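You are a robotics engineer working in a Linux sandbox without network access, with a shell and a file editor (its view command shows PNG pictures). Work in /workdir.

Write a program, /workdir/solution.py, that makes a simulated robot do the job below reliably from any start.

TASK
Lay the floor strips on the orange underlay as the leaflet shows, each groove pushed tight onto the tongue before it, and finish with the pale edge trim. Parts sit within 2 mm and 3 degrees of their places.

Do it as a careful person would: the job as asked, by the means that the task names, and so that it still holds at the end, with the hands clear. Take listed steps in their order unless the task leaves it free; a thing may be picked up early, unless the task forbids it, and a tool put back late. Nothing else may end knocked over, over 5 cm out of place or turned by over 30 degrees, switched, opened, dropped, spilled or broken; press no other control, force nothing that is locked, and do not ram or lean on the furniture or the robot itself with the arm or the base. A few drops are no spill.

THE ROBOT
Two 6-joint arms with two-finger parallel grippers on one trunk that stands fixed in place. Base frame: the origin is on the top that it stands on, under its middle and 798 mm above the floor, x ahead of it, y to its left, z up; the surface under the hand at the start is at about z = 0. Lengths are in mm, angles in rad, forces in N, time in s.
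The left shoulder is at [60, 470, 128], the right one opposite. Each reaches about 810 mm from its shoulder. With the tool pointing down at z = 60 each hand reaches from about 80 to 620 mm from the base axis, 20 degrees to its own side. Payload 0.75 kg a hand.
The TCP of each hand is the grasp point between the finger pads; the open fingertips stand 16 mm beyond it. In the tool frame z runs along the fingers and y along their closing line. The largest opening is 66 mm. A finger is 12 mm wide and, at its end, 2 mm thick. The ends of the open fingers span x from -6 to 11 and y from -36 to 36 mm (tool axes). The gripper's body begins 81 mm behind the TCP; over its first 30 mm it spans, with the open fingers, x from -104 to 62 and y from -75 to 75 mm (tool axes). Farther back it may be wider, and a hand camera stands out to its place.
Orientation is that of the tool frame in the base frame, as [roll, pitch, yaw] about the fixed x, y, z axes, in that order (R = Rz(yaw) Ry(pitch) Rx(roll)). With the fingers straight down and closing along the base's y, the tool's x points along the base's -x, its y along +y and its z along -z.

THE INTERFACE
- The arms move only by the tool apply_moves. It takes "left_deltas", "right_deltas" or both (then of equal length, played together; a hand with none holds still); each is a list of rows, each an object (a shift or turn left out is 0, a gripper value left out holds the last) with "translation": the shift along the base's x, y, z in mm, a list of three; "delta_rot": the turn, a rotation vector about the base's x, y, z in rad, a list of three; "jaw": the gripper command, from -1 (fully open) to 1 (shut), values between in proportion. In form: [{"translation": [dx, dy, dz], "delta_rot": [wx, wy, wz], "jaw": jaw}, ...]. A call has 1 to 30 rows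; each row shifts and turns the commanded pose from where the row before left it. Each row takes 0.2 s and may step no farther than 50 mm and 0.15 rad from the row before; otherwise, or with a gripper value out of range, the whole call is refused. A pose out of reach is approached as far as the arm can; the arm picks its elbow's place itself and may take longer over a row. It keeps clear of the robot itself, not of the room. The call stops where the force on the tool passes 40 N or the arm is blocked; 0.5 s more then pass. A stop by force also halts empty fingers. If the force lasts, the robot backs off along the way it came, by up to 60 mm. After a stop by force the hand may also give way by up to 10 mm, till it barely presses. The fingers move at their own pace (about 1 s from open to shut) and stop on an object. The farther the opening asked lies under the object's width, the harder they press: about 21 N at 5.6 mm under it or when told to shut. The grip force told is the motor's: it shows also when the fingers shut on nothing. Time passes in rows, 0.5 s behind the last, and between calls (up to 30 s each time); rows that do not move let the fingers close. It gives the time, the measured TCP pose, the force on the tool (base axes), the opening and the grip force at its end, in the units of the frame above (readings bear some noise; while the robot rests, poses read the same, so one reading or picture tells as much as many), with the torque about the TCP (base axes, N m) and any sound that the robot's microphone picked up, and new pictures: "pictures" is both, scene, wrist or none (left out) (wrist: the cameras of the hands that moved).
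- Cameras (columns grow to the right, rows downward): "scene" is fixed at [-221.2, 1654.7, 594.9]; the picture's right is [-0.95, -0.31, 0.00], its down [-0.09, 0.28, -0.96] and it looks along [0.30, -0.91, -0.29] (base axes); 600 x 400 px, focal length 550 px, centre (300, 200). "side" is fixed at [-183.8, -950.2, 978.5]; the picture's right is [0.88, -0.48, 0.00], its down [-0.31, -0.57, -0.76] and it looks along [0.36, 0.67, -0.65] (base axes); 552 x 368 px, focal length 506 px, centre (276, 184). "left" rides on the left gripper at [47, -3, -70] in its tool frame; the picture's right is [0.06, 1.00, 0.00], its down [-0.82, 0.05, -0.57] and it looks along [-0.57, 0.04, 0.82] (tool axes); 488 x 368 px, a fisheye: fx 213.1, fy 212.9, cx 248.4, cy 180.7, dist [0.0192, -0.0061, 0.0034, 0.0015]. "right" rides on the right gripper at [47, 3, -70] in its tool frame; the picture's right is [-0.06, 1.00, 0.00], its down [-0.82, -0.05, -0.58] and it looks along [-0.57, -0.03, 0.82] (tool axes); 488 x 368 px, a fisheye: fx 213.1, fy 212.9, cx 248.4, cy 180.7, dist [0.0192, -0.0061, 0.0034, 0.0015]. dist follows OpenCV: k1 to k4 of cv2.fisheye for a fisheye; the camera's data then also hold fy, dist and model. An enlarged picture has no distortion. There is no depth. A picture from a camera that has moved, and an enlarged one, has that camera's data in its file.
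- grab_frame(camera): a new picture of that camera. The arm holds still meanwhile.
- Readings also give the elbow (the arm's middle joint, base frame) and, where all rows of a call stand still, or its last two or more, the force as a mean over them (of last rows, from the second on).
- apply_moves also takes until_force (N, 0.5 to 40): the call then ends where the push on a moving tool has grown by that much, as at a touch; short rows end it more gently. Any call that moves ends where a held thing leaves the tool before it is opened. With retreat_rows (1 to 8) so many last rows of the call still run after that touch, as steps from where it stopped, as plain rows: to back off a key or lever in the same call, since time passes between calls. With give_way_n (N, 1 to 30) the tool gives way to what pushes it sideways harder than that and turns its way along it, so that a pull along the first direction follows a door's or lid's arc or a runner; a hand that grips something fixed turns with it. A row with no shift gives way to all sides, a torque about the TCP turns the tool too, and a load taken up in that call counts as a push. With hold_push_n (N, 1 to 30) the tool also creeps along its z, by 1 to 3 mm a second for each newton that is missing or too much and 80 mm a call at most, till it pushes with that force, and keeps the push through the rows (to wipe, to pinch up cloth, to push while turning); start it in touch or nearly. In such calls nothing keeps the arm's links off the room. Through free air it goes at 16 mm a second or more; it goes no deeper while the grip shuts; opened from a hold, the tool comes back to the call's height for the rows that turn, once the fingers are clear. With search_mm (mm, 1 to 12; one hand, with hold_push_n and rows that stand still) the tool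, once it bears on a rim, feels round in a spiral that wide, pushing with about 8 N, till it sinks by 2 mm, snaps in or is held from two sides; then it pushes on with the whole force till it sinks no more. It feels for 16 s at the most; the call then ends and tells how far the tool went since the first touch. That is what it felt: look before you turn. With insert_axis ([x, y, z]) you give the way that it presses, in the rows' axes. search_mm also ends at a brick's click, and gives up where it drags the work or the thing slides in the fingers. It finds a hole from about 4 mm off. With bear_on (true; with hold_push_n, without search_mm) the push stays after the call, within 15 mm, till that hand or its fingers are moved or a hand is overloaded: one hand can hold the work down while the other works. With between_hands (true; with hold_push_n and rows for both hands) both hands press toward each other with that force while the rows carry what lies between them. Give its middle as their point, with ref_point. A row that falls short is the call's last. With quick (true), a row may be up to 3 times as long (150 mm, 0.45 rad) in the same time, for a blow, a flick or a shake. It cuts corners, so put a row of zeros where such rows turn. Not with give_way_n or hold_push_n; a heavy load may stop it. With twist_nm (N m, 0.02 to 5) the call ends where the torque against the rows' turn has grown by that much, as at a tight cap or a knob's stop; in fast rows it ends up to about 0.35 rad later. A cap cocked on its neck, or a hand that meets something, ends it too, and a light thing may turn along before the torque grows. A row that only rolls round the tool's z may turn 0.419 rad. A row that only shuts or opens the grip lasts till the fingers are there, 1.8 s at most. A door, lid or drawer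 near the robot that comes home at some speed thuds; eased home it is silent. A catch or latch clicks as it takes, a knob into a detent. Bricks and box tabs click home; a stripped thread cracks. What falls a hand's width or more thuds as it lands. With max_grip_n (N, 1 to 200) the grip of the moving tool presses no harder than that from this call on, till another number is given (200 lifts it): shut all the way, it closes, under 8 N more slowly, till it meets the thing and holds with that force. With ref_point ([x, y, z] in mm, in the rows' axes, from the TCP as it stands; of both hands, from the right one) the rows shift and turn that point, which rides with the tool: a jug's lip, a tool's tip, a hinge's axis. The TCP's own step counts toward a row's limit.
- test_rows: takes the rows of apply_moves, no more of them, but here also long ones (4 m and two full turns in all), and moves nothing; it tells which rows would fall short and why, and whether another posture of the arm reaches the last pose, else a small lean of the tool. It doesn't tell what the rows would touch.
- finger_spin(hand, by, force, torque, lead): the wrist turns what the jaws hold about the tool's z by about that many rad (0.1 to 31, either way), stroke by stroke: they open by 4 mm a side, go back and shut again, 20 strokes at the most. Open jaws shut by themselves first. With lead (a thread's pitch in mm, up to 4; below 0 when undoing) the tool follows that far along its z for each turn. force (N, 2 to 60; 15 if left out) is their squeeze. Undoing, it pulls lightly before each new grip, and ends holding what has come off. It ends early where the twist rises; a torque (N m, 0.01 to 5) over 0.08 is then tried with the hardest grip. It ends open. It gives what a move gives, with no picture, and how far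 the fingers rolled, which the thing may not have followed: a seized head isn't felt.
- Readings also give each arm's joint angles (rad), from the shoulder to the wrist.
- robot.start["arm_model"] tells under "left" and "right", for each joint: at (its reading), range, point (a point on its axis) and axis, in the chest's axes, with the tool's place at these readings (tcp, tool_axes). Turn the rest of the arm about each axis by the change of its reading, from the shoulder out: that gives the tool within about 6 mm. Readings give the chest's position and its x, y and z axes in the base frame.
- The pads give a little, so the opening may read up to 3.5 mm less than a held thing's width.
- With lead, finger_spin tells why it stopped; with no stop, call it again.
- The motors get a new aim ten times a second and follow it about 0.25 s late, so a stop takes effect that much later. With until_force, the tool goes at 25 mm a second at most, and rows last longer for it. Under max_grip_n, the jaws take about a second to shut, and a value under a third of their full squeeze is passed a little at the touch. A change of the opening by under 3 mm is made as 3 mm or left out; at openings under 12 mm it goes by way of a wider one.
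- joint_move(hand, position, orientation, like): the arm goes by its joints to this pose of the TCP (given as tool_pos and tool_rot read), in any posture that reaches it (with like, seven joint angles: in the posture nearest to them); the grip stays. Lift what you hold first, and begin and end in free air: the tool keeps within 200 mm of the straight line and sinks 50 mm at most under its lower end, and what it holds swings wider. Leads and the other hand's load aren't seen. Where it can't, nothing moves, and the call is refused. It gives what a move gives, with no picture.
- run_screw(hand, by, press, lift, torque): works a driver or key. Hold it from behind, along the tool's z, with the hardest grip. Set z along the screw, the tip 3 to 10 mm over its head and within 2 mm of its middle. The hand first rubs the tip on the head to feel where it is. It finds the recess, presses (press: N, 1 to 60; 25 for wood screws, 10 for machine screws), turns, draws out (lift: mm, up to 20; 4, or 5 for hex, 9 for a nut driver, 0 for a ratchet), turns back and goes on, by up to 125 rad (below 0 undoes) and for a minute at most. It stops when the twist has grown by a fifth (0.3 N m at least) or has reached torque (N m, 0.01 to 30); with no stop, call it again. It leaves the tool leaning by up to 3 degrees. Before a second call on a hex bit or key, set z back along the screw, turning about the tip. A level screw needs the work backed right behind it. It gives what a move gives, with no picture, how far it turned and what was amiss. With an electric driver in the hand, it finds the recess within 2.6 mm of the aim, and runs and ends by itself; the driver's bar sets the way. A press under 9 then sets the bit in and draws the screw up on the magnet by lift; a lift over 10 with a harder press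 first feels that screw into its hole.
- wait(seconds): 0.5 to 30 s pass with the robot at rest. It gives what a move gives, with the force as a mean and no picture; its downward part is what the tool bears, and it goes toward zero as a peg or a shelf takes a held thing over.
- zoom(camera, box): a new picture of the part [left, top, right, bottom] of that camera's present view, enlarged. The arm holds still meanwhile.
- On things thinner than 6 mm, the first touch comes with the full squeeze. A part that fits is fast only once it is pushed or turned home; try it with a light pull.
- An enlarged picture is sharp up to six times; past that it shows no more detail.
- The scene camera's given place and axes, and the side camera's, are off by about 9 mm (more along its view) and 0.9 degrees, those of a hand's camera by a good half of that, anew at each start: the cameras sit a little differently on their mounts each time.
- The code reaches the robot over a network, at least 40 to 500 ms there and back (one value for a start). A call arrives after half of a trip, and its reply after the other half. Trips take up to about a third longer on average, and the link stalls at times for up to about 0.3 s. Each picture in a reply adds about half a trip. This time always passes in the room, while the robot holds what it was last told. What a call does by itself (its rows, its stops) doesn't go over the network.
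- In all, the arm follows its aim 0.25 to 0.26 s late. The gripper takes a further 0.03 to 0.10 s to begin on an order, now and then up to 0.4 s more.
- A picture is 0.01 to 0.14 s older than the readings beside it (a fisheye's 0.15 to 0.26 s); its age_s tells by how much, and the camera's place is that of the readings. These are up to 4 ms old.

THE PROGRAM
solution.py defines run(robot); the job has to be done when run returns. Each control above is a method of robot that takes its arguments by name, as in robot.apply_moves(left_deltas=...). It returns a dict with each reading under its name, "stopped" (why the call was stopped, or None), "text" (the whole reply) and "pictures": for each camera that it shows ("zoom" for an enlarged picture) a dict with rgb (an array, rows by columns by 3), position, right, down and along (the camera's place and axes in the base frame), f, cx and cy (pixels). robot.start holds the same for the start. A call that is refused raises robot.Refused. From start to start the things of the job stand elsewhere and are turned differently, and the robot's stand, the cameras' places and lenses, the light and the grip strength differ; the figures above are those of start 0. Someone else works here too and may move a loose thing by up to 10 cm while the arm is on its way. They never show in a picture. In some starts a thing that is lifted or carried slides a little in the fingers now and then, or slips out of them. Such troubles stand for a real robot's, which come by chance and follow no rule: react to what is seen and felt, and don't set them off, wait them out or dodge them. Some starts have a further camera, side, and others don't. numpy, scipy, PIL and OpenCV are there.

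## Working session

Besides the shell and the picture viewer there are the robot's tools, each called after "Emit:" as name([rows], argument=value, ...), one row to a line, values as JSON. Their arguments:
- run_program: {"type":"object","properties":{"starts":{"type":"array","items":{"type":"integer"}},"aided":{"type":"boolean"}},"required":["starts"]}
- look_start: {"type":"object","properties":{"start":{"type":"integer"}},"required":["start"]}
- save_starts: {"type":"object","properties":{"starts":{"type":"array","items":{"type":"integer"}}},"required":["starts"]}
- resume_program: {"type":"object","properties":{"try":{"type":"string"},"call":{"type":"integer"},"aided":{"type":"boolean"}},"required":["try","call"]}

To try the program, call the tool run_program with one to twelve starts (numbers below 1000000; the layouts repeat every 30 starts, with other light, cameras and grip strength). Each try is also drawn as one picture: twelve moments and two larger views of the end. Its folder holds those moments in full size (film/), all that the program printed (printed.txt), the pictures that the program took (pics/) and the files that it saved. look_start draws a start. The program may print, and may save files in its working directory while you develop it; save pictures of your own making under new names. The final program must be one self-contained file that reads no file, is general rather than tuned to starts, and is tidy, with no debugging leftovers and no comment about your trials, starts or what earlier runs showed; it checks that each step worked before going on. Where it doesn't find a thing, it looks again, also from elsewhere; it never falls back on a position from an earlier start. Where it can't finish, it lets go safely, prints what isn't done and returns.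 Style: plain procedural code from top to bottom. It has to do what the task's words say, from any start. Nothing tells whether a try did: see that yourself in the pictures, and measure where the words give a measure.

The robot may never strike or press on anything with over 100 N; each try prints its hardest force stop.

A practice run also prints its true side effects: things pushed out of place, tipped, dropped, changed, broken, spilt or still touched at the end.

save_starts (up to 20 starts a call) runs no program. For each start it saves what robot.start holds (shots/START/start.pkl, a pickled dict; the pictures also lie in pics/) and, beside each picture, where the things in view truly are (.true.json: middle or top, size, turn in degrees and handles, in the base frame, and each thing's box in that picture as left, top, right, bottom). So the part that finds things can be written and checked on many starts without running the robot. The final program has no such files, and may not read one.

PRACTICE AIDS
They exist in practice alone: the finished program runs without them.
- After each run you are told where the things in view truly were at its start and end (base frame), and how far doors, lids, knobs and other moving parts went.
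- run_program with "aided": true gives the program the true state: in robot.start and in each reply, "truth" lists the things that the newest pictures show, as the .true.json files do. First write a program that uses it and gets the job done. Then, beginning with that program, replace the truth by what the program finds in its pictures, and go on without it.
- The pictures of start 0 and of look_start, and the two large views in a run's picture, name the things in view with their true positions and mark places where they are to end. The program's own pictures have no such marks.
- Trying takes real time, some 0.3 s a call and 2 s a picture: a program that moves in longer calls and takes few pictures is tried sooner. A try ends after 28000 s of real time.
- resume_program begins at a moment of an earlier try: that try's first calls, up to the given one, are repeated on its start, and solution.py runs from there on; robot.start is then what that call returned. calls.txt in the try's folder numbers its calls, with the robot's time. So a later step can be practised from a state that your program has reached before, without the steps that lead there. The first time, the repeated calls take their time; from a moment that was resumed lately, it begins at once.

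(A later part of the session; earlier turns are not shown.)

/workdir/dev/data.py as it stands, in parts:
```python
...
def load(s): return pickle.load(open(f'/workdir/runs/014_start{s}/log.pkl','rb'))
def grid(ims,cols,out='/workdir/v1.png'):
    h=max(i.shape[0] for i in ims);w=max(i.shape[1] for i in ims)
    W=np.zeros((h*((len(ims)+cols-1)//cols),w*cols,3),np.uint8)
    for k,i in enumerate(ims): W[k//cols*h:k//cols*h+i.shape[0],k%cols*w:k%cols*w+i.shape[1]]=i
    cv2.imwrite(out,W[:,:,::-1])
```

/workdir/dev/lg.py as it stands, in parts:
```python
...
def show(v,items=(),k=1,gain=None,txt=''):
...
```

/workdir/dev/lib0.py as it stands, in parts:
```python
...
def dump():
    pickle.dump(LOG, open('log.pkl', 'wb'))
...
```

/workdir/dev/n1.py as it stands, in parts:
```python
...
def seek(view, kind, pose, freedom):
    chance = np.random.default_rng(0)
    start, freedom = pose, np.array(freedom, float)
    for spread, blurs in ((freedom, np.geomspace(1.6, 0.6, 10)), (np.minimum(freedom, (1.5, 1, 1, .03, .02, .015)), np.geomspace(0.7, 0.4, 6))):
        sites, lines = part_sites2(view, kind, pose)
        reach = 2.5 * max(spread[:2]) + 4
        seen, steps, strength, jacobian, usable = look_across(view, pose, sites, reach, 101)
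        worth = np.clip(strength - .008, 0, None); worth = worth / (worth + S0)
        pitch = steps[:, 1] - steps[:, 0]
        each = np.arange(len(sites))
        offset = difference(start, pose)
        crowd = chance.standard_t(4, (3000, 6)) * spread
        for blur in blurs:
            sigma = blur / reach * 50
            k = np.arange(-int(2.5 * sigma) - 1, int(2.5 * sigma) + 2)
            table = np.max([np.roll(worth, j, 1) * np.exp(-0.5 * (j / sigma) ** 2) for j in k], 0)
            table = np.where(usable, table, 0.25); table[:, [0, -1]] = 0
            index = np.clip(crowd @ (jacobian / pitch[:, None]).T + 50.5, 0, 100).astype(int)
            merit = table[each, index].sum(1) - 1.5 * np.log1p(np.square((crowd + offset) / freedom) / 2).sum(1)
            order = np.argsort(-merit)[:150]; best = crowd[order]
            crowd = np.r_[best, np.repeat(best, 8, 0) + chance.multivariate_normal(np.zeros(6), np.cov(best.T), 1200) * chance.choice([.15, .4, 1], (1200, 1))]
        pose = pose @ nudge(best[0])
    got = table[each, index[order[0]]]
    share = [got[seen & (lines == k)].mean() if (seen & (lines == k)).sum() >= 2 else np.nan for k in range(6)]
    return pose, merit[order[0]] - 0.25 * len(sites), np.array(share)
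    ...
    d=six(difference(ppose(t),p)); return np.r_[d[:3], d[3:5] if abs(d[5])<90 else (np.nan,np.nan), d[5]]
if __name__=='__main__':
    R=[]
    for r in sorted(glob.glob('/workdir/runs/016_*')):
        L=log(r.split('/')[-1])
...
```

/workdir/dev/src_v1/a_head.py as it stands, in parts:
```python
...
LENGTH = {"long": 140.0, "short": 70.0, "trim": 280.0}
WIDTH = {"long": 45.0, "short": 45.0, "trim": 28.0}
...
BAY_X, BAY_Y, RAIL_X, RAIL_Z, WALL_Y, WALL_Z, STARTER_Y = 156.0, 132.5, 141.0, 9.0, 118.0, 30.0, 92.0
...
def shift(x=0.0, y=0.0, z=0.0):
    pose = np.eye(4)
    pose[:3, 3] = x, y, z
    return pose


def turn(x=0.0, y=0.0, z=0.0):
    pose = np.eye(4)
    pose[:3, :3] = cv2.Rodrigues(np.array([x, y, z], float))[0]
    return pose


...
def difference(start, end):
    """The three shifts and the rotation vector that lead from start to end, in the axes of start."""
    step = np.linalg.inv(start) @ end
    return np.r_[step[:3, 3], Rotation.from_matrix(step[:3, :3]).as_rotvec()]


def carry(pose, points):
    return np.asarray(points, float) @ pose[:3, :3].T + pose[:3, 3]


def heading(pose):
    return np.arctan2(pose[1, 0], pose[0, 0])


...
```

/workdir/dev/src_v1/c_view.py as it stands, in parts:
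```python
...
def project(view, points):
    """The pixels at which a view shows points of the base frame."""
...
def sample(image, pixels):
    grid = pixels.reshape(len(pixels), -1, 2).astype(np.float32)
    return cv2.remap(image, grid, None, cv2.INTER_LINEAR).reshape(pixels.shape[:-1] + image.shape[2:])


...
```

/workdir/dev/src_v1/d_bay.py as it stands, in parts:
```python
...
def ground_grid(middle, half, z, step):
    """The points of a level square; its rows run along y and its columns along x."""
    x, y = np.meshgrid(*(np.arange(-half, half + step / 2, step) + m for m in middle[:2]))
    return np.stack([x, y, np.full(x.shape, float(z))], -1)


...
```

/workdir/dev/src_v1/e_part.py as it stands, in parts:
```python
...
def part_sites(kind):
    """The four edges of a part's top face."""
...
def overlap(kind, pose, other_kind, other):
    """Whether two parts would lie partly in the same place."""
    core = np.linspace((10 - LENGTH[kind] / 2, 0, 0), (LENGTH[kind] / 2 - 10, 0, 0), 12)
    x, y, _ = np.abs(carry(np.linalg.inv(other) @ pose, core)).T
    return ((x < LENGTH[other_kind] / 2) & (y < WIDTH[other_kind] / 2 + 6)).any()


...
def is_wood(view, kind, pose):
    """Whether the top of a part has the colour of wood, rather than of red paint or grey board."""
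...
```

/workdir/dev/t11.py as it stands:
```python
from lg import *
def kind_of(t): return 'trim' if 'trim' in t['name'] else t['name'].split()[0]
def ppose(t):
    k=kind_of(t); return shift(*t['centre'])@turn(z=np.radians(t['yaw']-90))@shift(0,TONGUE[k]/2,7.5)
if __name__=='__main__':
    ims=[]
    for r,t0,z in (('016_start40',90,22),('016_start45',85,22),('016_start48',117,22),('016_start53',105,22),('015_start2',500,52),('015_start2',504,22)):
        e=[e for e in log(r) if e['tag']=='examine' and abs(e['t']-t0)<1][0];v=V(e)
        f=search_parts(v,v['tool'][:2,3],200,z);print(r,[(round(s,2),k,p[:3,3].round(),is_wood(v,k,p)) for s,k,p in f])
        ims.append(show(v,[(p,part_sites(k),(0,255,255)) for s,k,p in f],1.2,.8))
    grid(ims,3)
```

View /workdir/v1.png

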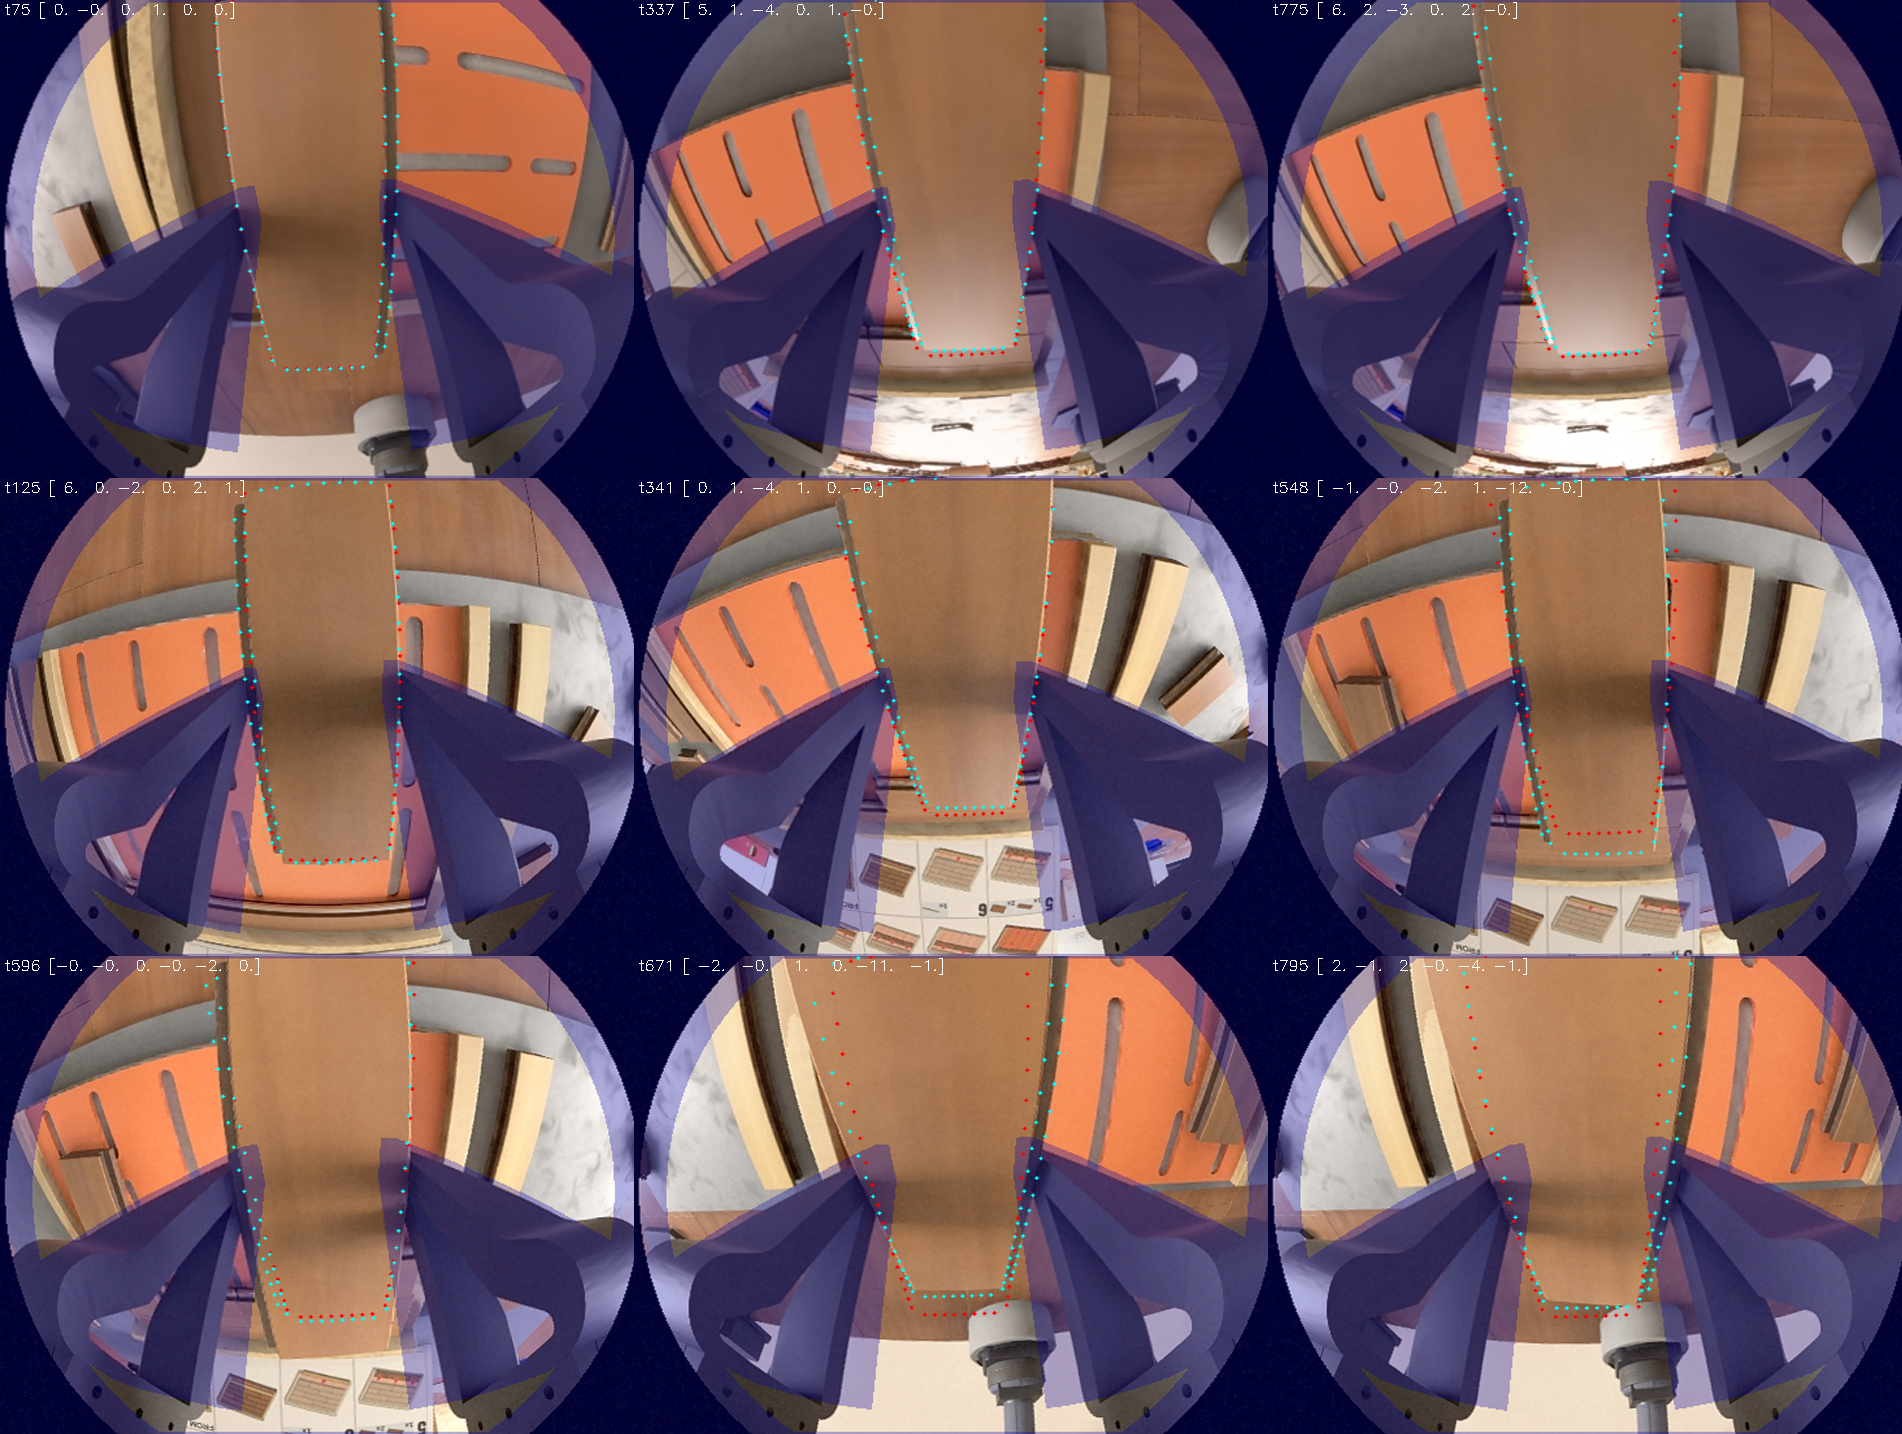

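```bash
cd /workdir/dev && cat > n5.py <<'E'
from n1 import *
def ridges(plan, known):
    """How plainly a map shows an edge that runs along its rows, near each point."""
    fall = cv2.blur(np.gradient(plan, axis=0), (7, 1))
    strength = np.sqrt(cv2.transform(fall * fall, np.ones((1, 3))))
    worth = np.maximum(strength - R0, 0) * (strength == cv2.dilate(strength, np.ones((3, 1))))
    worth /= worth + R1
    near = np.maximum(cv2.dilate(worth, np.ones((3, 1))), 0.8 * cv2.dilate(worth, np.ones((5, 1))))
    return np.where(known, near, 0.4).astype(np.float32)
R0,R1=.006,.015
def outlines(view, middle, half, z):
    step = 1.6
    flat = ground_grid((0, 0), half, 0, step)
    colour = np.log(view["image"] + 12)
    colour = np.dstack([2 * colour - 1.2 * colour.mean(2, keepdims=True), cv2.erode(view["clear"], np.ones((3, 3)))]).astype(np.float32)
    whole = sample(colour, project(view, flat + (*middle[:2], z)))
    guesses = []
    for angle in np.radians(np.arange(0, 180, 3)):
        centre = (len(flat) - 1) / 2
        turned = cv2.warpAffine(whole, cv2.getRotationMatrix2D((centre, centre), np.degrees(angle), 1), flat.shape[:2])
        plan, known = np.ascontiguousarray(turned[..., :3]), cv2.erode(turned[..., 3], np.ones((3, 3))) > 0.99
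        lengthwise, crosswise = ridges(plan, known), np.ascontiguousarray(ridges(np.ascontiguousarray(plan.swapaxes(0, 1)), known.T).T)
        wood = np.where(known, plan[..., 0] - plan[..., 2] > 0.2, 0.6).astype(np.float32)
        for kind in LENGTH:
            x, y = round(LENGTH[kind] / 2 / step), round(WIDTH[kind] / 2 / step)
            sides, ends = cv2.blur(lengthwise, (2 * x - 5, 1)), cv2.blur(crosswise, (1, 2 * y - 5))
            four = [np.roll(sides, y, 0), np.roll(sides, -y, 0), np.roll(ends, x, 1), np.roll(ends, -x, 1)]
            inner = (2 * x - 9, 2 * y - 9)
            score = (np.min(four, 0) + np.mean(four, 0)) / 2 + cv2.blur(wood - (lengthwise + crosswise) / 2, inner) - 1 - 0.4 * cv2.dilate(cv2.blur(crosswise * known, (1, 2 * y - 7)), np.ones((1, inner[0] - 4)))
            for row, column in np.argwhere((score > 0.2) & (score == cv2.dilate(score, np.ones((9, 9))))):
                guesses.append((score[row, column], kind, shift(*middle[:2], z) @ turn(z=angle) @ shift(*flat[row, column])))
    kept = []
    for entry in sorted(guesses, key=lambda entry: -entry[0]):
        if len(kept) < 30 and not any(entry[1] == kind and overlap(*entry[1:], kind, pose) for _, kind, pose in kept):
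            kept.append(entry)
    return kept
def rate(s):
    t=s[:4][np.isfinite(s[:4])]
    return 0 if len(t)<3 else (t.min()+t.mean())/2*(0.6+0.1*len(t))
def views():
    for r in sorted(glob.glob('/workdir/runs/016_*')):
        L=log(r.split('/')[-1])
        T={(t['name'],tuple(t['centre'])):t for e in L for t in e['truth'] if 'strip' in t['name'] or 'trim' in t['name']}
        for e in L:
            if e['tag'] in('survey','examine'): yield r[-2:],e,[t for t in e['truth'] if 'strip' in t['name'] or 'trim' in t['name']]
def job1(a):
    r,e,T=a;v=V(e);t0=time.time()
    half=300 if e['tag']=='survey' else 200
    G=outlines(v,v['tool'][:2,3],half,22);t1=time.time();out=[]
    for sc,k,p in G:
        q,m,s=max((seek(v,k,p@turn(z=w),(3,3,5,.025,.04,.03)) for w in (0,np.pi)),key=lambda x:x[1])
        hit=[i for i,t in enumerate(T) if kind_of(t)==k and np.linalg.norm((ppose(t)-q)[:2,3])<18 and abs(np.sin(heading(q)-heading(ppose(t))))<.1]
        out.append(dict(sc=sc,k=k,p=p,q=q,m=m,s=s,hit=hit,wood=is_wood(v,k,q),bay=bool((np.abs(difference(e['bay'],q)[:2])<(BAY_X+5,BAY_Y+5)).all())))
    return r,e['t'],e['tag'],e.get('target'),T,out,t1-t0,time.time()-t1
if __name__=='__main__':
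    from multiprocessing import Pool
    cv2.setNumThreads(1)
    R=Pool(2).map(job1,list(views()));pickle.dump(R,open('n5.pkl','wb'));print(np.mean([x[-2:] for x in R],0))
E
time OMP_NUM_THREADS=1 OPENBLAS_NUM_THREADS=1 python3 n5.py; cat > n6.py <<'E'
from n5 import *
R=pickle.load(open('n5.pkl','rb'))
for tag in('survey','examine'):
    H=np.array([(c['sc'],rate(c['s'])) for x in R if x[2]==tag for c in x[5] if c['hit']]);F=np.array([(c['sc'],rate(c['s'])) for x in R if x[2]==tag for c in x[5] if not c['hit'] and c['wood'] and not c['bay']])
    print(tag,len(H),len(F));print(np.percentile(H,[1,5,25,50],axis=0).T);print(np.percentile(F,[50,90,97,100],axis=0).T)
for x in R:
    if x[2]=='examine':
        i=[j for j,t in enumerate(x[4]) if t['name']==x[3]['name'] and np.linalg.norm(np.subtract(t['centre'],x[3]['centre']))<4]
        c=[c for c in x[5] if set(i)&set(c['hit'])]
        if not c or c[0]['sc']<.55 or rate(c[0]['s'])<.7: print(x[0],'%.0f'%x[1],x[3]['name'],x[3]['tilt'],[(round(d['sc'],2),d['s']) for d in c])
for r in sorted({x[0] for x in R}):
    best={}
    for x in R:
        if x[0]==r and x[2]=='survey':
            for j,t in enumerate(x[4]): k=(t['name'][0],t['centre'][0]//10,t['centre'][1]//10);best[k]=max([best.get(k,0)]+[c['sc']+rate(c['s']) for c in x[5] if j in c['hit']])
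    print(r,np.sort(list(best.values())),np.sort([c['sc']+rate(c['s']) for x in R if x[0]==r and x[2]=='survey' for c in x[5] if not c['hit'] and c['wood'] and not c['bay']])[-4:])
E
python3 n6.py
```

```text
[0.42 0.13]
survey 176 97
[[0.21 0.23 0.32 0.42]
 [0.39 0.55 0.68 0.74]]
[[0.23 0.27 0.34 0.43]
 [0.35 0.54 0.65 0.72]]
examine 135 69
[[0.2  0.22 0.3  0.38]
 [0.39 0.51 0.71 0.77]]
[[0.23 0.3  0.35 0.46]
 [0.31 0.54 0.69 0.76]]
31 55 short floor strip 0 [(np.float32(0.42), array([0.87, 0.91, 0.9 , 0.75,  nan, 0.84]))]
31 61 short floor strip 8 [(np.float32(0.45), array([0.84, 0.92, 0.85, 0.8 ,  nan, 0.9 ]))]
31 64 short floor strip 0 [(np.float32(0.48), array([0.9 , 0.86, 0.9 , 0.83,  nan, 0.85]))]
31 68 pale edge trim 0 [(np.float32(0.28), array([0.66,  nan, 0.89, 0.9 ,  nan,  nan]))]
31 98 long floor strip 0 [(np.float32(0.21), array([0.92, 0.87, 0.77, 0.9 ,  nan, 0.63]))]
31 104 long floor strip 0 []
31 108 long floor strip 0 [(np.float32(0.41), array([0.86, 0.69, 0.63, 0.9 ,  nan, 0.66]))]
31 113 long floor strip 0 [(np.float32(0.21), array([0.87, 0.61, 0.84, 0.84,  nan, 0.81]))]
31 119 long floor strip 0 [(np.float32(0.21), array([0.89, 0.86, 0.9 , 0.73,  nan, 0.87]))]
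31 121 long floor strip 0 [(np.float32(0.39), array([0.79, 0.65, 0.77, 0.87,  nan, 0.85]))]
35 54 short floor strip 0 [(np.float32(0.33), array([0.85, 0.87, 0.94, 0.88,  nan, 0.81]))]
35 56 short floor strip 11 [(np.float32(0.53), array([0.44, 0.92, 0.94, 0.9 ,  nan, 0.28]))]
35 59 short floor strip 0 [(np.float32(0.35), array([0.88, 0.86, 0.89, 0.83,  nan, 0.79]))]
35 65 short floor strip 0 [(np.float32(0.54), array([0.92, 0.87, 0.95, 0.78,  nan, 0.82]))]
35 68 pale edge trim 0 [(np.float32(0.24), array([0.44,  nan, 0.85, 0.89,  nan,  nan]))]
35 92 long floor strip 0 [(np.float32(0.29), array([0.86, 0.83, 0.84, 0.88,  nan, 0.72]))]
35 98 long floor strip 0 [(np.float32(0.32), array([0.85, 0.65, 0.89, 0.75,  nan, 0.86]))]
35 101 long floor strip 7 [(np.float32(0.33), array([0.82, 0.88, 0.69, 0.81,  nan, 0.68]))]
35 104 long floor strip 0 [(np.float32(0.39), array([0.89, 0.8 , 0.88, 0.79,  nan, 0.82]))]
35 108 long floor strip 0 [(np.float32(0.26), array([0.87, 0.86, 0.91, 0.81,  nan, 0.83]))]
35 113 long floor strip 0 [(np.float32(0.46), array([0.79, 0.9 , 0.84, 0.86,  nan, 0.79]))]
37 60 short floor strip 8 [(np.float32(0.46), array([0.71, 0.91, 0.81, 0.73, 0.71, 0.87]))]
37 65 short floor strip 0 [(np.float32(0.5), array([0.91, 0.9 , 0.79, 0.78, 0.89, 0.86]))]
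37 70 short floor strip 0 [(np.float32(0.4), array([0.83, 0.81, 0.91, 0.68,  nan, 0.89]))]
37 73 short floor strip 0 [(np.float32(0.35), array([0.83, 0.85, 0.86, 0.84, 0.86, 0.86]))]
37 78 pale edge trim 0 [(np.float32(0.32), array([ nan, 0.81, 0.93, 0.82,  nan,  nan]))]
37 105 long floor strip 0 []
37 111 long floor strip 0 [(np.float32(0.35), array([0.92, 0.82, 0.88, 0.78,  nan, 0.86]))]
37 116 long floor strip 0 [(np.float32(0.37), array([0.79, 0.9 , 0.82, 0.77,  nan, 0.81]))]
37 120 long floor strip 0 [(np.float32(0.32), array([0.9 , 0.52, 0.87, 0.81,  nan, 0.85]))]
37 126 long floor strip 0 [(np.float32(0.23), array([0.86, 0.73, 0.87, 0.83,  nan, 0.89]))]
37 135 long floor strip 0 [(np.float32(0.4), array([0.84, 0.76, 0.88, 0.5 ,  nan, 0.85]))]
38 63 short floor strip 0 [(np.float32(0.45), array([0.81, 0.91, 0.93, 0.84,  nan, 0.83]))]
38 69 short floor strip 13 [(np.float32(0.59), array([0.55, 0.92, 0.9 , 0.88, 0.69, 0.45]))]
38 74 short floor strip 0 [(np.float32(0.43), array([0.47, 0.92, 0.9 , 0.78, 0.9 , 0.82]))]
38 79 short floor strip 0 [(np.float32(0.54), array([0.83, 0.9 , 0.84, 0.94,  nan, 0.63]))]
38 84 pale edge trim 0 [(np.float32(0.3), array([ nan, 0.88, 0.84, 0.85,  nan,  nan]))]
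38 108 long floor strip 0 [(np.float32(0.31), array([0.85, 0.85, 0.89, 0.83,  nan, 0.88]))]
38 114 long floor strip 0 [(np.float32(0.23), array([0.91, 0.81, 0.91, 0.8 ,  nan, 0.88]))]
38 118 long floor strip 0 [(np.float32(0.42), array([0.7 , 0.91, 0.86, 0.62,  nan, 0.8 ]))]
38 121 long floor strip 0 [(np.float32(0.32), array([0.88, 0.79, 0.9 , 0.77,  nan, 0.84]))]
38 128 long floor strip 0 []
38 136 long floor strip 0 [(np.float32(0.33), array([0.86, 0.65, 0.93, 0.77,  nan, 0.77]))]
39 58 short floor strip 0 [(np.float32(0.45), array([0.75, 0.89, 0.89, 0.92,  nan, 0.78]))]
39 64 short floor strip 0 [(np.float32(0.54), array([0.85, 0.66, 0.79, 0.88, 0.88, 0.77]))]
39 69 short floor strip 10 [(np.float32(0.52), array([0.76, 0.91, 0.87, 0.73,  nan, 0.85]))]
39 72 short floor strip 0 [(np.float32(0.5), array([0.83, 0.89, 0.88, 0.92,  nan, 0.52]))]
39 77 pale edge trim 0 [(np.float32(0.34), array([0.83,  nan, 0.85, 0.86,  nan,  nan]))]
39 100 long floor strip 0 [(np.float32(0.41), array([0.81, 0.9 , 0.92, 0.81,  nan, 0.89]))]
39 107 long floor strip 0 [(np.float32(0.38), array([0.9 , 0.79, 0.85, 0.79,  nan, 0.9 ]))]
39 109 long floor strip 0 [(np.float32(0.38), array([0.92, 0.74, 0.89, 0.63,  nan, 0.79]))]
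39 112 long floor strip 0 [(np.float32(0.34), array([0.89, 0.65, 0.91, 0.74,  nan, 0.89]))]
39 115 long floor strip 0 [(np.float32(0.38), array([0.84, 0.91, 0.82, 0.78,  nan, 0.85]))]
39 117 long floor strip 10 [(np.float32(0.39), array([0.89, 0.4 , 0.91, 0.71,  nan, 0.53]))]
40 68 short floor strip 0 [(np.float32(0.41), array([0.9 , 0.9 , 0.93, 0.59,  nan, 0.87]))]
40 87 short floor strip 0 [(np.float32(0.47), array([0.87, 0.82, 0.83, 0.82, 0.89, 0.79]))]
40 90 short floor strip 7 [(np.float32(0.51), array([0.86, 0.82, 0.84, 0.84,  nan, 0.91]))]
40 96 pale edge trim 0 [(np.float32(0.3), array([0.87,  nan, 0.88, 0.83,  nan,  nan]))]
40 122 long floor strip 0 [(np.float32(0.41), array([0.7 , 0.9 , 0.88, 0.88,  nan, 0.77]))]
40 126 long floor strip 0 [(np.float32(0.34), array([0.92, 0.71, 0.9 , 0.81,  nan, 0.86]))]
40 132 long floor strip 0 [(np.float32(0.33), array([0.86, 0.77, 0.81, 0.89,  nan, 0.48]))]
40 138 long floor strip 0 [(np.float32(0.31), array([0.91, 0.71, 0.89, 0.8 ,  nan, 0.85]))]
40 141 long floor strip 0 [(np.float32(0.27), array([0.84, 0.79, 0.85, 0.81,  nan, 0.84]))]
40 144 long floor strip 0 [(np.float32(0.37), array([0.9 , 0.62, 0.92, 0.74,  nan, 0.78]))]
42 60 short floor strip 0 [(np.float32(0.37), array([0.83, 0.89, 0.92, 0.81,  nan, 0.81]))]
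42 70 short floor strip 0 [(np.float32(0.42), array([0.91, 0.77, 0.83, 0.76,  nan, 0.8 ]))]
42 76 short floor strip 0 [(np.float32(0.41), array([0.87, 0.89, 0.87, 0.83,  nan, 0.83]))]
42 79 short floor strip 10 [(np.float32(0.47), array([0.82, 0.86, 0.81, 0.51,  nan, 0.75]))]
42 85 pale edge trim 0 [(np.float32(0.31), array([ nan, 0.2 , 0.89, 0.86,  nan,  nan]))]
42 121 long floor strip 0 []
42 127 long floor strip 0 [(np.float32(0.22), array([0.9 , 0.72, 0.9 , 0.79,  nan, 0.88]))]
42 130 long floor strip 7 []
42 133 long floor strip 0 [(np.float32(0.34), array([0.89, 0.87, 0.92, 0.73,  nan, 0.72]))]
42 140 long floor strip 0 []
42 146 long floor strip 0 [(np.float32(0.44), array([0.63, 0.84, 0.86, 0.87,  nan, 0.83]))]
45 69 short floor strip 8 [(np.float32(0.4), array([0.86, 0.86, 0.89, 0.83,  nan, 0.88]))]
45 72 short floor strip 0 [(np.float32(0.45), array([0.87, 0.9 , 0.84, 0.91,  nan, 0.72]))]
45 77 short floor strip 0 [(np.float32(0.39), array([0.85, 0.68, 0.92, 0.75, 0.91, 0.72]))]
45 85 short floor strip 0 [(np.float32(0.27), array([0.93, 0.62, 0.89, 0.85,  nan, 0.77]))]
45 96 pale edge trim 0 [(np.float32(0.35), array([0.32,  nan, 0.9 , 0.83,  nan,  nan]))]
45 124 long floor strip 0 [(np.float32(0.27), array([0.84, 0.9 , 0.84, 0.7 ,  nan, 0.88]))]
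45 131 long floor strip 0 []
45 136 long floor strip 6 [(np.float32(0.32), array([0.73, 0.9 , 0.87, 0.81,  nan, 0.83]))]
45 140 long floor strip 0 [(np.float32(0.25), array([0.9 , 0.75, 0.89, 0.8 ,  nan, 0.9 ]))]
45 143 long floor strip 0 []
45 146 long floor strip 0 []
48 66 short floor strip 0 [(np.float32(0.45), array([0.84, 0.86, 0.82, 0.89,  nan, 0.7 ]))]
48 72 short floor strip 0 [(np.float32(0.55), array([0.83, 0.89, 0.88, 0.91,  nan, 0.72]))]
48 74 short floor strip 0 [(np.float32(0.46), array([0.92, 0.87, 0.93, 0.66,  nan, 0.76]))]
48 79 short floor strip 0 [(np.float32(0.41), array([0.9 , 0.88, 0.48, 0.77, 0.86, 0.73]))]
48 83 pale edge trim 4 [(np.float32(0.27), array([0.87,  nan, 0.88, 0.87,  nan,  nan]))]
48 108 long floor strip 0 []
48 114 long floor strip 0 [(np.float32(0.2), array([0.9 , 0.81, 0.91, 0.75,  nan, 0.88]))]
48 117 long floor strip 8 []
48 121 long floor strip 0 [(np.float32(0.24), array([0.9 , 0.51, 0.91, 0.78,  nan, 0.87]))]
48 124 long floor strip 0 []
48 126 long floor strip 0 [(np.float32(0.29), array([0.86, 0.88, 0.81, 0.92,  nan, 0.65]))]
53 58 short floor strip 0 []
53 62 short floor strip 12 [(np.float32(0.3), array([0.91, 0.87, 0.92, 0.8 ,  nan, 0.87]))]
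53 68 short floor strip 0 [(np.float32(0.27), array([0.84, 0.94, 0.9 , 0.82,  nan, 0.85]))]
53 73 short floor strip 8 [(np.float32(0.42), array([0.85, 0.78, 0.67, 0.84,  nan, 0.9 ]))]
53 77 pale edge trim 0 []
53 97 long floor strip 0 [(np.float32(0.2), array([0.45, 0.86, 0.88, 0.7 ,  nan, 0.88]))]
53 103 long floor strip 0 []
53 105 long floor strip 0 [(np.float32(0.25), array([0.42, 0.89, 0.85, 0.82,  nan, 0.85]))]
53 108 long floor strip 0 [(np.float32(0.22), array([0.85, 0.76, 0.77, 0.77,  nan, 0.91]))]
53 114 long floor strip 0 []
53 124 long floor strip 0 [(np.float32(0.32), array([0.9 , 0.75, 0.88, 0.82,  nan, 0.78]))]
31 [0.   0.71 0.89 1.07 1.07 1.1  1.19 1.19 1.2  1.28 1.35] [0.48 0.52 0.56 0.61]
35 [0.78 0.98 1.01 1.04 1.12 1.19 1.21 1.27 1.39 1.44 1.65] [0.65 0.8  0.9  0.98]
37 [0.   0.98 1.04 1.06 1.12 1.15 1.17 1.17 1.2  1.22 1.31] [0.66 0.73 0.77]
38 [1.01 1.11 1.14 1.14 1.16 1.17 1.19 1.2  1.23 1.31 1.52] [0.69 0.71 0.71 0.75]
39 [1.05 1.07 1.09 1.12 1.15 1.18 1.26 1.36 1.42 1.46 1.48] [0.7  0.76 0.8  0.93]
40 [1.07 1.08 1.09 1.1  1.13 1.18 1.22 1.3  1.36 1.44 1.52] [0.53 0.69 0.7  0.78]
42 [0.96 1.   1.03 1.07 1.13 1.17 1.18 1.23 1.24 1.33 1.47] [0.72 0.73 0.78 1.04]
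45 [0.   0.   1.01 1.03 1.08 1.09 1.19 1.23 1.27 1.29 1.35] [0.61 0.63 0.77 0.8 ]
48 [0.   0.   0.95 1.07 1.14 1.15 1.24 1.28 1.31 1.36 1.4 ] [0.59 0.6  0.64 0.73]
53 [0.   0.   0.   0.97 0.97 1.03 1.06 1.06 1.18 1.21 1.3 ] [0.72 0.78 0.87]
real	0m47.956s
user	1m34.484s
sys	0m0.515s
```

```bash
cd /workdir/dev && cat > n7.py <<'E'
from n5 import *
import n5
W=list(views())[::2]
def job2(a):
    i,P=a;r,e,T=W[i];v=V(e);n5.R0,n5.R1=P
    G=outlines(v,v['tool'][:2,3],300 if e['tag']=='survey' else 200,22);out=[]
    for sc,k,q in G:
        hit=[i for i,t in enumerate(T) if kind_of(t)==k and np.linalg.norm((ppose(t)-q)[:2,3])<20 and abs(np.sin(heading(q)-heading(ppose(t))))<.12]
        tg=any(e.get('target') and np.linalg.norm(np.subtract(T[j]['centre'],e['target']['centre']))<4 for j in hit)
        out.append((sc,bool(hit),tg,bool((np.abs(difference(e['bay'],q)[:2])<(BAY_X+5,BAY_Y+5)).all()) or not is_wood(v,k,q)))
    return e['tag'],out
from multiprocessing import Pool
cv2.setNumThreads(1)
for P in ((.015,.02),(.025,.03),(.04,.03),(.04,.08),(.06,.05)):
    R=Pool(2).map(job2,[(i,P) for i in range(len(W))])
    tg=[max([0]+[c[0] for c in o if c[2]]) for t,o in R if t=='examine'];h=[c[0] for t,o in R if t=='survey' for c in o if c[1]];f=[c[0] for t,o in R for c in o if not c[1] and not c[3]]
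    print(P,'targets',np.sort(tg)[:6],np.median(tg).round(2),'survey',len(h),np.percentile(h,[10,50]),'false',len(f),np.sort(f)[::-1][[0,3,10,30]])
E
time OMP_NUM_THREADS=1 OPENBLAS_NUM_THREADS=1 python3 n7.py
```

```text
(0.015, 0.02) targets [0.37 0.37 0.38 0.38 0.42 0.42] 0.59 survey 103 [0.33 0.64] false 395 [0.57 0.48 0.39 0.33]
(0.025, 0.03) targets [0.41 0.42 0.43 0.44 0.46 0.61] 0.76 survey 109 [0.34 0.75] false 536 [0.73 0.55 0.5  0.38]
(0.04, 0.03) targets [0.41 0.42 0.44 0.45 0.46 0.54] 0.81 survey 111 [0.33 0.78] false 607 [0.74 0.57 0.54 0.4 ]
(0.04, 0.08) targets [0.38 0.38 0.39 0.4  0.41 0.43] 0.71 survey 110 [0.29 0.63] false 429 [0.68 0.52 0.48 0.38]
(0.06, 0.05) targets [0.36 0.4  0.4  0.4  0.43 0.45] 0.76 survey 111 [0.3  0.68] false 516 [0.71 0.55 0.51 0.41]
real	1m30.204s
user	2m56.695s
sys	0m1.423s
```

```bash
cd /workdir/dev && sed -i 's/^R0,R1=.*/R0,R1=.03,.03/; s/np.where(known, near, 0.4)/np.where(known, near, 0.5)/; s/score > 0.2/score > 0.33/' n5.py && sed -i 's/^S0=.02/S0=.03/; s/strength - .008/strength - .015/' n1.py && OMP_NUM_THREADS=1 OPENBLAS_NUM_THREADS=1 python3 n5.py && cat > n6.py <<'E'
from n5 import *
R=pickle.load(open('n5.pkl','rb'));W=list(views())
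for tag in('survey','examine'):
    H=np.array([(c['sc'],rate(c['s'])) for x in R if x[2]==tag for c in x[5] if c['hit']]);F=np.array([(c['sc'],rate(c['s'])) for x in R if x[2]==tag for c in x[5] if not c['hit'] and c['wood'] and not c['bay']])
    print(tag,len(H),len(F));print(np.percentile(H,[1,5,25,50],axis=0).T);print(np.percentile(F,[50,90,97,100],axis=0).T)
bad=[]
for n,x in enumerate(R):
    if x[2]=='examine':
        i=[j for j,t in enumerate(x[4]) if t['name']==x[3]['name'] and np.linalg.norm(np.subtract(t['centre'],x[3]['centre']))<4]
        c=[c for c in x[5] if set(i)&set(c['hit'])]
        if not c or c[0]['sc']+rate(c[0]['s'])<1.1: print(x[0],'%.0f'%x[1],x[3]['name'],x[3]['tilt'],[(round(float(d['sc']),2),d['s']) for d in c])
    for c in x[5]:
        if not c['hit'] and c['wood'] and not c['bay'] and not any(d['sc']+rate(d['s'])>c['sc']+rate(c['s']) and overlap(c['k'],c['q'],d['k'],d['q']) for d in x[5]): bad.append((c['sc']+rate(c['s']),n,c))
for r in sorted({x[0] for x in R}):
    best={}
    for x in R:
        if x[0]==r and x[2]=='survey':
            for j,t in enumerate(x[4]): k=(t['name'][0],t['centre'][0]//10,t['centre'][1]//10);best[k]=max([best.get(k,0)]+[c['sc']+rate(c['s']) for c in x[5] if j in c['hit']])
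    print(r,np.sort(list(best.values())))
ims=[]
for s,n,c in sorted(bad,key=lambda b:-b[0])[:12]:
    v=V(W[n][1]);ims.append(show(v,[(c['q'],part_sites(c['k']),(0,255,255))],1,.8,txt='%s %.0f %s %.2f %.2f'%(R[n][0],R[n][1],c['k'],c['sc'],rate(c['s']))))
grid(ims,4)
E
python3 n6.py
```

```text
[0.4  0.17]
survey 210 68
[[0.35 0.41 0.64 0.78]
 [0.3  0.45 0.63 0.71]]
[[0.35 0.59 0.63 0.64]
 [0.34 0.61 0.7  0.71]]
examine 231 159
[[0.34 0.36 0.52 0.7 ]
 [0.   0.33 0.63 0.72]]
[[0.35 0.51 0.62 0.74]
 [0.32 0.44 0.64 0.79]]
31 68 pale edge trim 0 [(0.44, array([0.65,  nan, 0.9 , 0.87,  nan,  nan]))]
35 68 pale edge trim 0 [(0.47, array([ nan, 0.38, 0.87, 0.85,  nan,  nan]))]
39 117 long floor strip 10 [(0.61, array([0.85, 0.28, 0.84, 0.66,  nan, 0.79]))]
42 85 pale edge trim 0 [(0.53, array([0.04,  nan, 0.82, 0.85,  nan,  nan]))]
42 140 long floor strip 0 [(0.59, array([0.86, 0.  , 0.86, 0.74,  nan, 0.75]))]
45 85 short floor strip 0 [(0.43, array([0.88, 0.46, 0.86, 0.77,  nan, 0.76]))]
45 96 pale edge trim 0 [(0.52, array([0.19,  nan, 0.88, 0.81,  nan,  nan]))]
48 117 long floor strip 8 [(0.49, array([0.3 , 0.85, 0.79, 0.84,  nan, 0.84]))]
31 [0.   1.45 1.46 1.46 1.5  1.52 1.53 1.57 1.63 1.64 1.64]
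35 [1.31 1.32 1.38 1.39 1.45 1.5  1.6  1.64 1.68 1.68 1.73]
37 [0.   1.14 1.28 1.44 1.45 1.49 1.52 1.54 1.55 1.6  1.68]
38 [1.23 1.38 1.52 1.53 1.53 1.53 1.55 1.56 1.57 1.6  1.65]
39 [0.46 1.36 1.43 1.45 1.45 1.5  1.56 1.58 1.62 1.67 1.7 ]
40 [1.19 1.32 1.33 1.54 1.54 1.57 1.6  1.61 1.62 1.71 1.72]
42 [1.17 1.33 1.36 1.38 1.41 1.46 1.48 1.55 1.55 1.61 1.64]
45 [1.3  1.39 1.41 1.44 1.47 1.52 1.53 1.57 1.59 1.62 1.62]
48 [0.9  1.24 1.33 1.35 1.42 1.52 1.52 1.55 1.57 1.64 1.68]
53 [0.39 1.21 1.44 1.45 1.47 1.5  1.52 1.53 1.53 1.64 1.65]
```

View /workdir/v1.png

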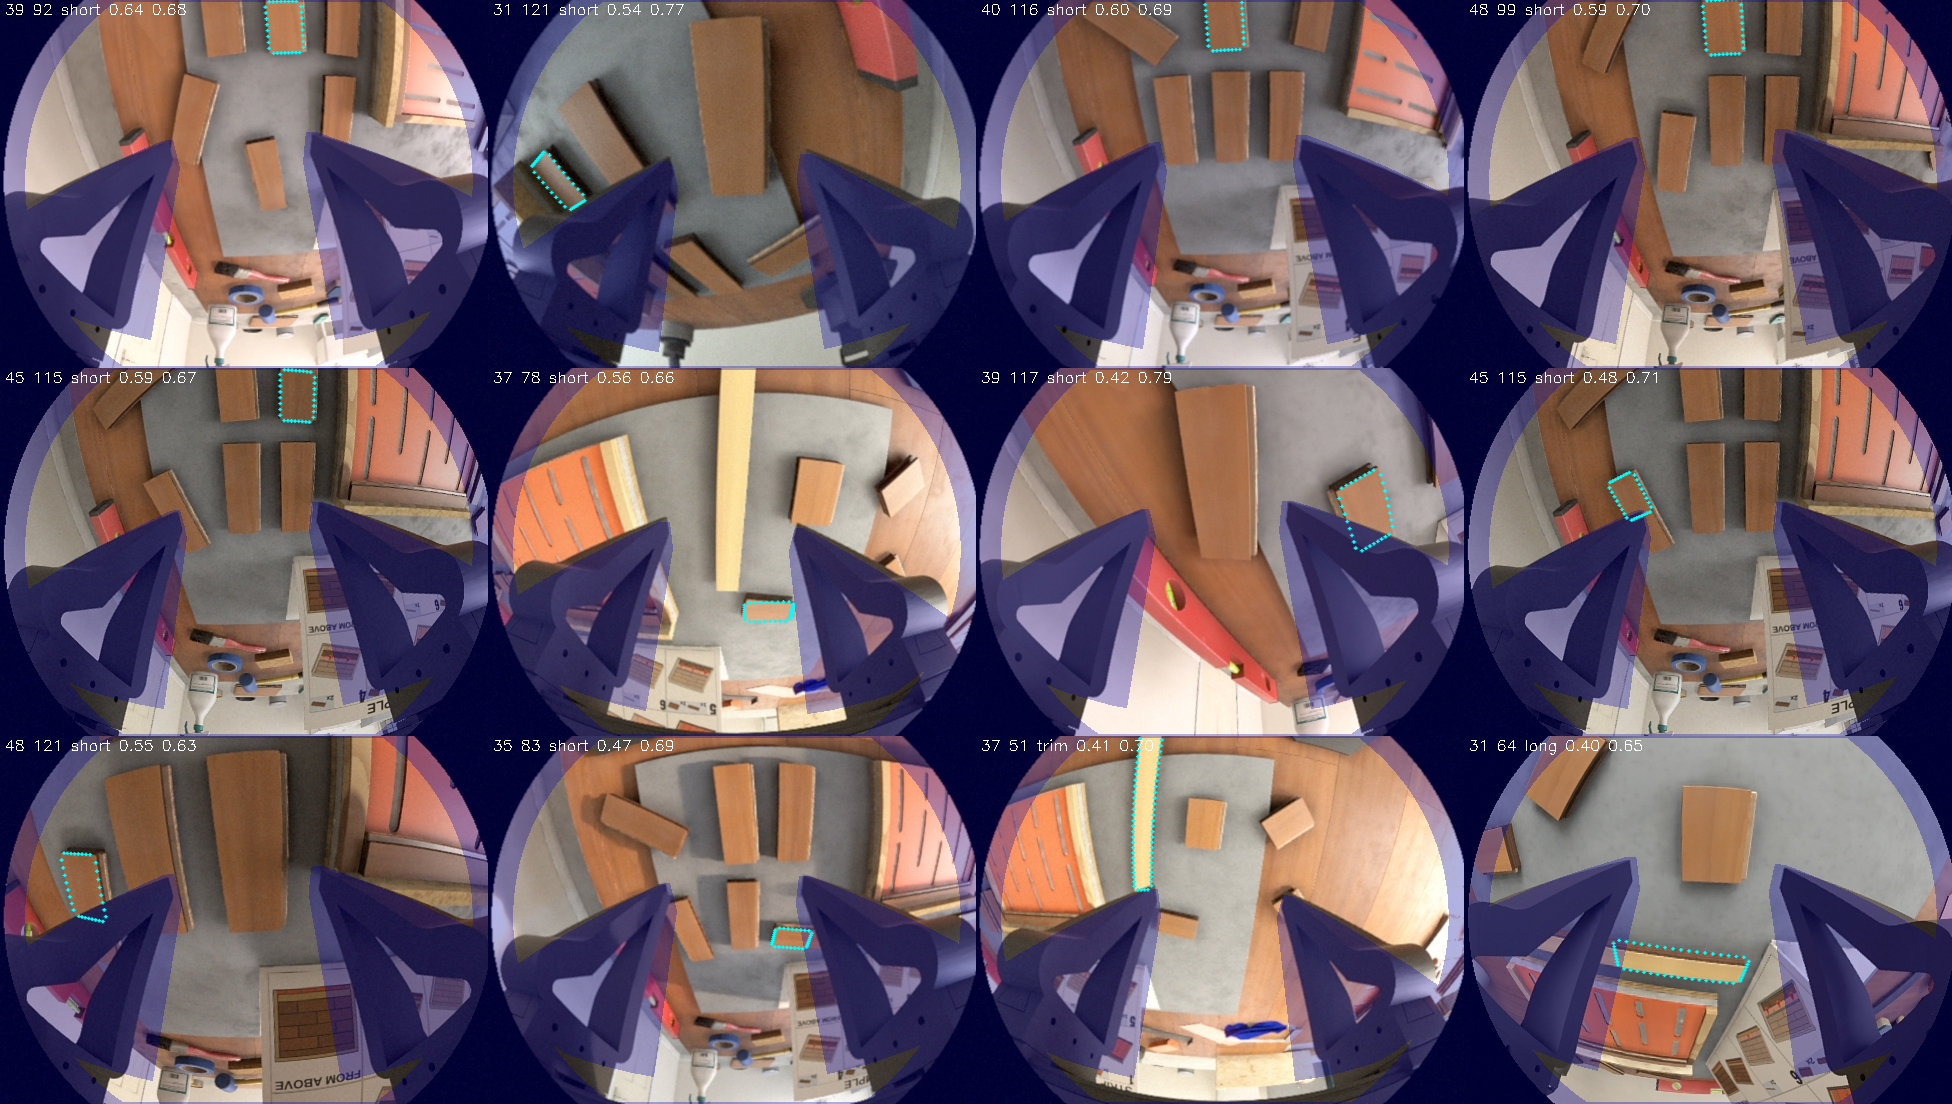

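```bash
cd /workdir/dev && cat > n8.py <<'E'
from n1 import *
ims=[]
for r in sorted(glob.glob('/workdir/runs/016_*')):
    L=log(r.split('/')[-1]);out=[]
    for i,e in enumerate(L):
        if e['tag']!='flankzoom': continue
        v=V(L[i-1]);z=V(e);s=e['s'];p=e['pose']
        p=seek(v,'trim',p,(2,3,3,.01,.015,.02))[0];p,m,sh=seek(z,'trim',p,(.1,1.5,1.5,.005,.01,.01))
        x,h=np.meshgrid(np.arange(-30,30,.5),-np.arange(.25,15,.5))
        px=project(z,carry(p,np.stack([x,0*x+14*s,h],-1)));ok=sample(z['clear'],px).all(0)
        b=np.median(np.log(sample(z['image'],px).mean(2)+12)[:,ok],1)
        up,mid,lo=b[3:8].mean(),b[12:19].mean(),b[22:27].mean()
        eye=carry(np.linalg.inv(p),v['camera'][:3,3])
        out.append('%s%d:%5.2f %5.2f (%d)'%('G' if s==e['side'] else 'p',np.degrees(np.arctan2(abs(eye[1])-14,eye[2]+7)),up-mid,lo-mid,ok.sum()))
        x,h=np.meshgrid(np.arange(-30,30,.3),np.arange(6,-21,-.25))
        im=sample(z['image'],project(z,carry(p,np.stack([x,0*x+14*s,h],-1))));im=np.clip(255*(im/255)**.6,0,255).astype(np.uint8)
        for q in (24,44,64,84): im[q,:20]=(255,0,0)
        ims.append(im)
    print(r[-2:],*out,sep='  ')
grid(ims,8)
E
python3 n8.py
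```

```text
31  p23:-0.16 -0.02 (120)  p29:-0.18 -0.01 (89)  G24: 0.33  0.34 (120)  G30: 0.32  0.31 (88)
35  G20:-0.09  0.16 (94)  G22:-0.05  0.20 (103)  p19:-0.08 -0.03 (120)  p25:-0.08 -0.02 (116)
37  G22: 0.15  0.32 (120)  G26:-0.11  0.24 (120)  p21:-0.09 -0.05 (120)  p27:-0.09 -0.07 (120)
38  p20:-0.12 -0.02 (120)  p35: 0.09 -0.03 (111)  G23: 0.34  0.60 (120)  G28: 0.35  0.59 (113)
39  p22:-0.14 -0.03 (120)  p27:-0.16 -0.03 (115)  G21: 0.18  0.36 (120)  G26:-0.01  0.29 (113)
40  p24:-0.17 -0.02 (120)  p29:-0.17 -0.05 (113)  G24: 0.30  0.34 (120)  G27: 0.36  0.34 (112)
42  G20:-0.28  0.11 (120)  G25:-0.13  0.19 (115)  p19: 0.01 -0.07 (120)  p25:-0.04 -0.07 (117)
45  p25:-0.16 -0.03 (120)  p30:-0.16 -0.05 (103)  G21: 0.23  0.31 (120)  G23: 0.23  0.30 (114)
48  p21:-0.15 -0.00 (120)  p27:-0.16 -0.03 (103)  G20:-0.24  0.18 (120)  G28: 0.03  0.33 (103)
53  p24:-0.16 -0.03 (120)  p30:-0.18 -0.04 (103)  G23: 0.29  0.39 (120)  G29: 0.30  0.37 (105)
```

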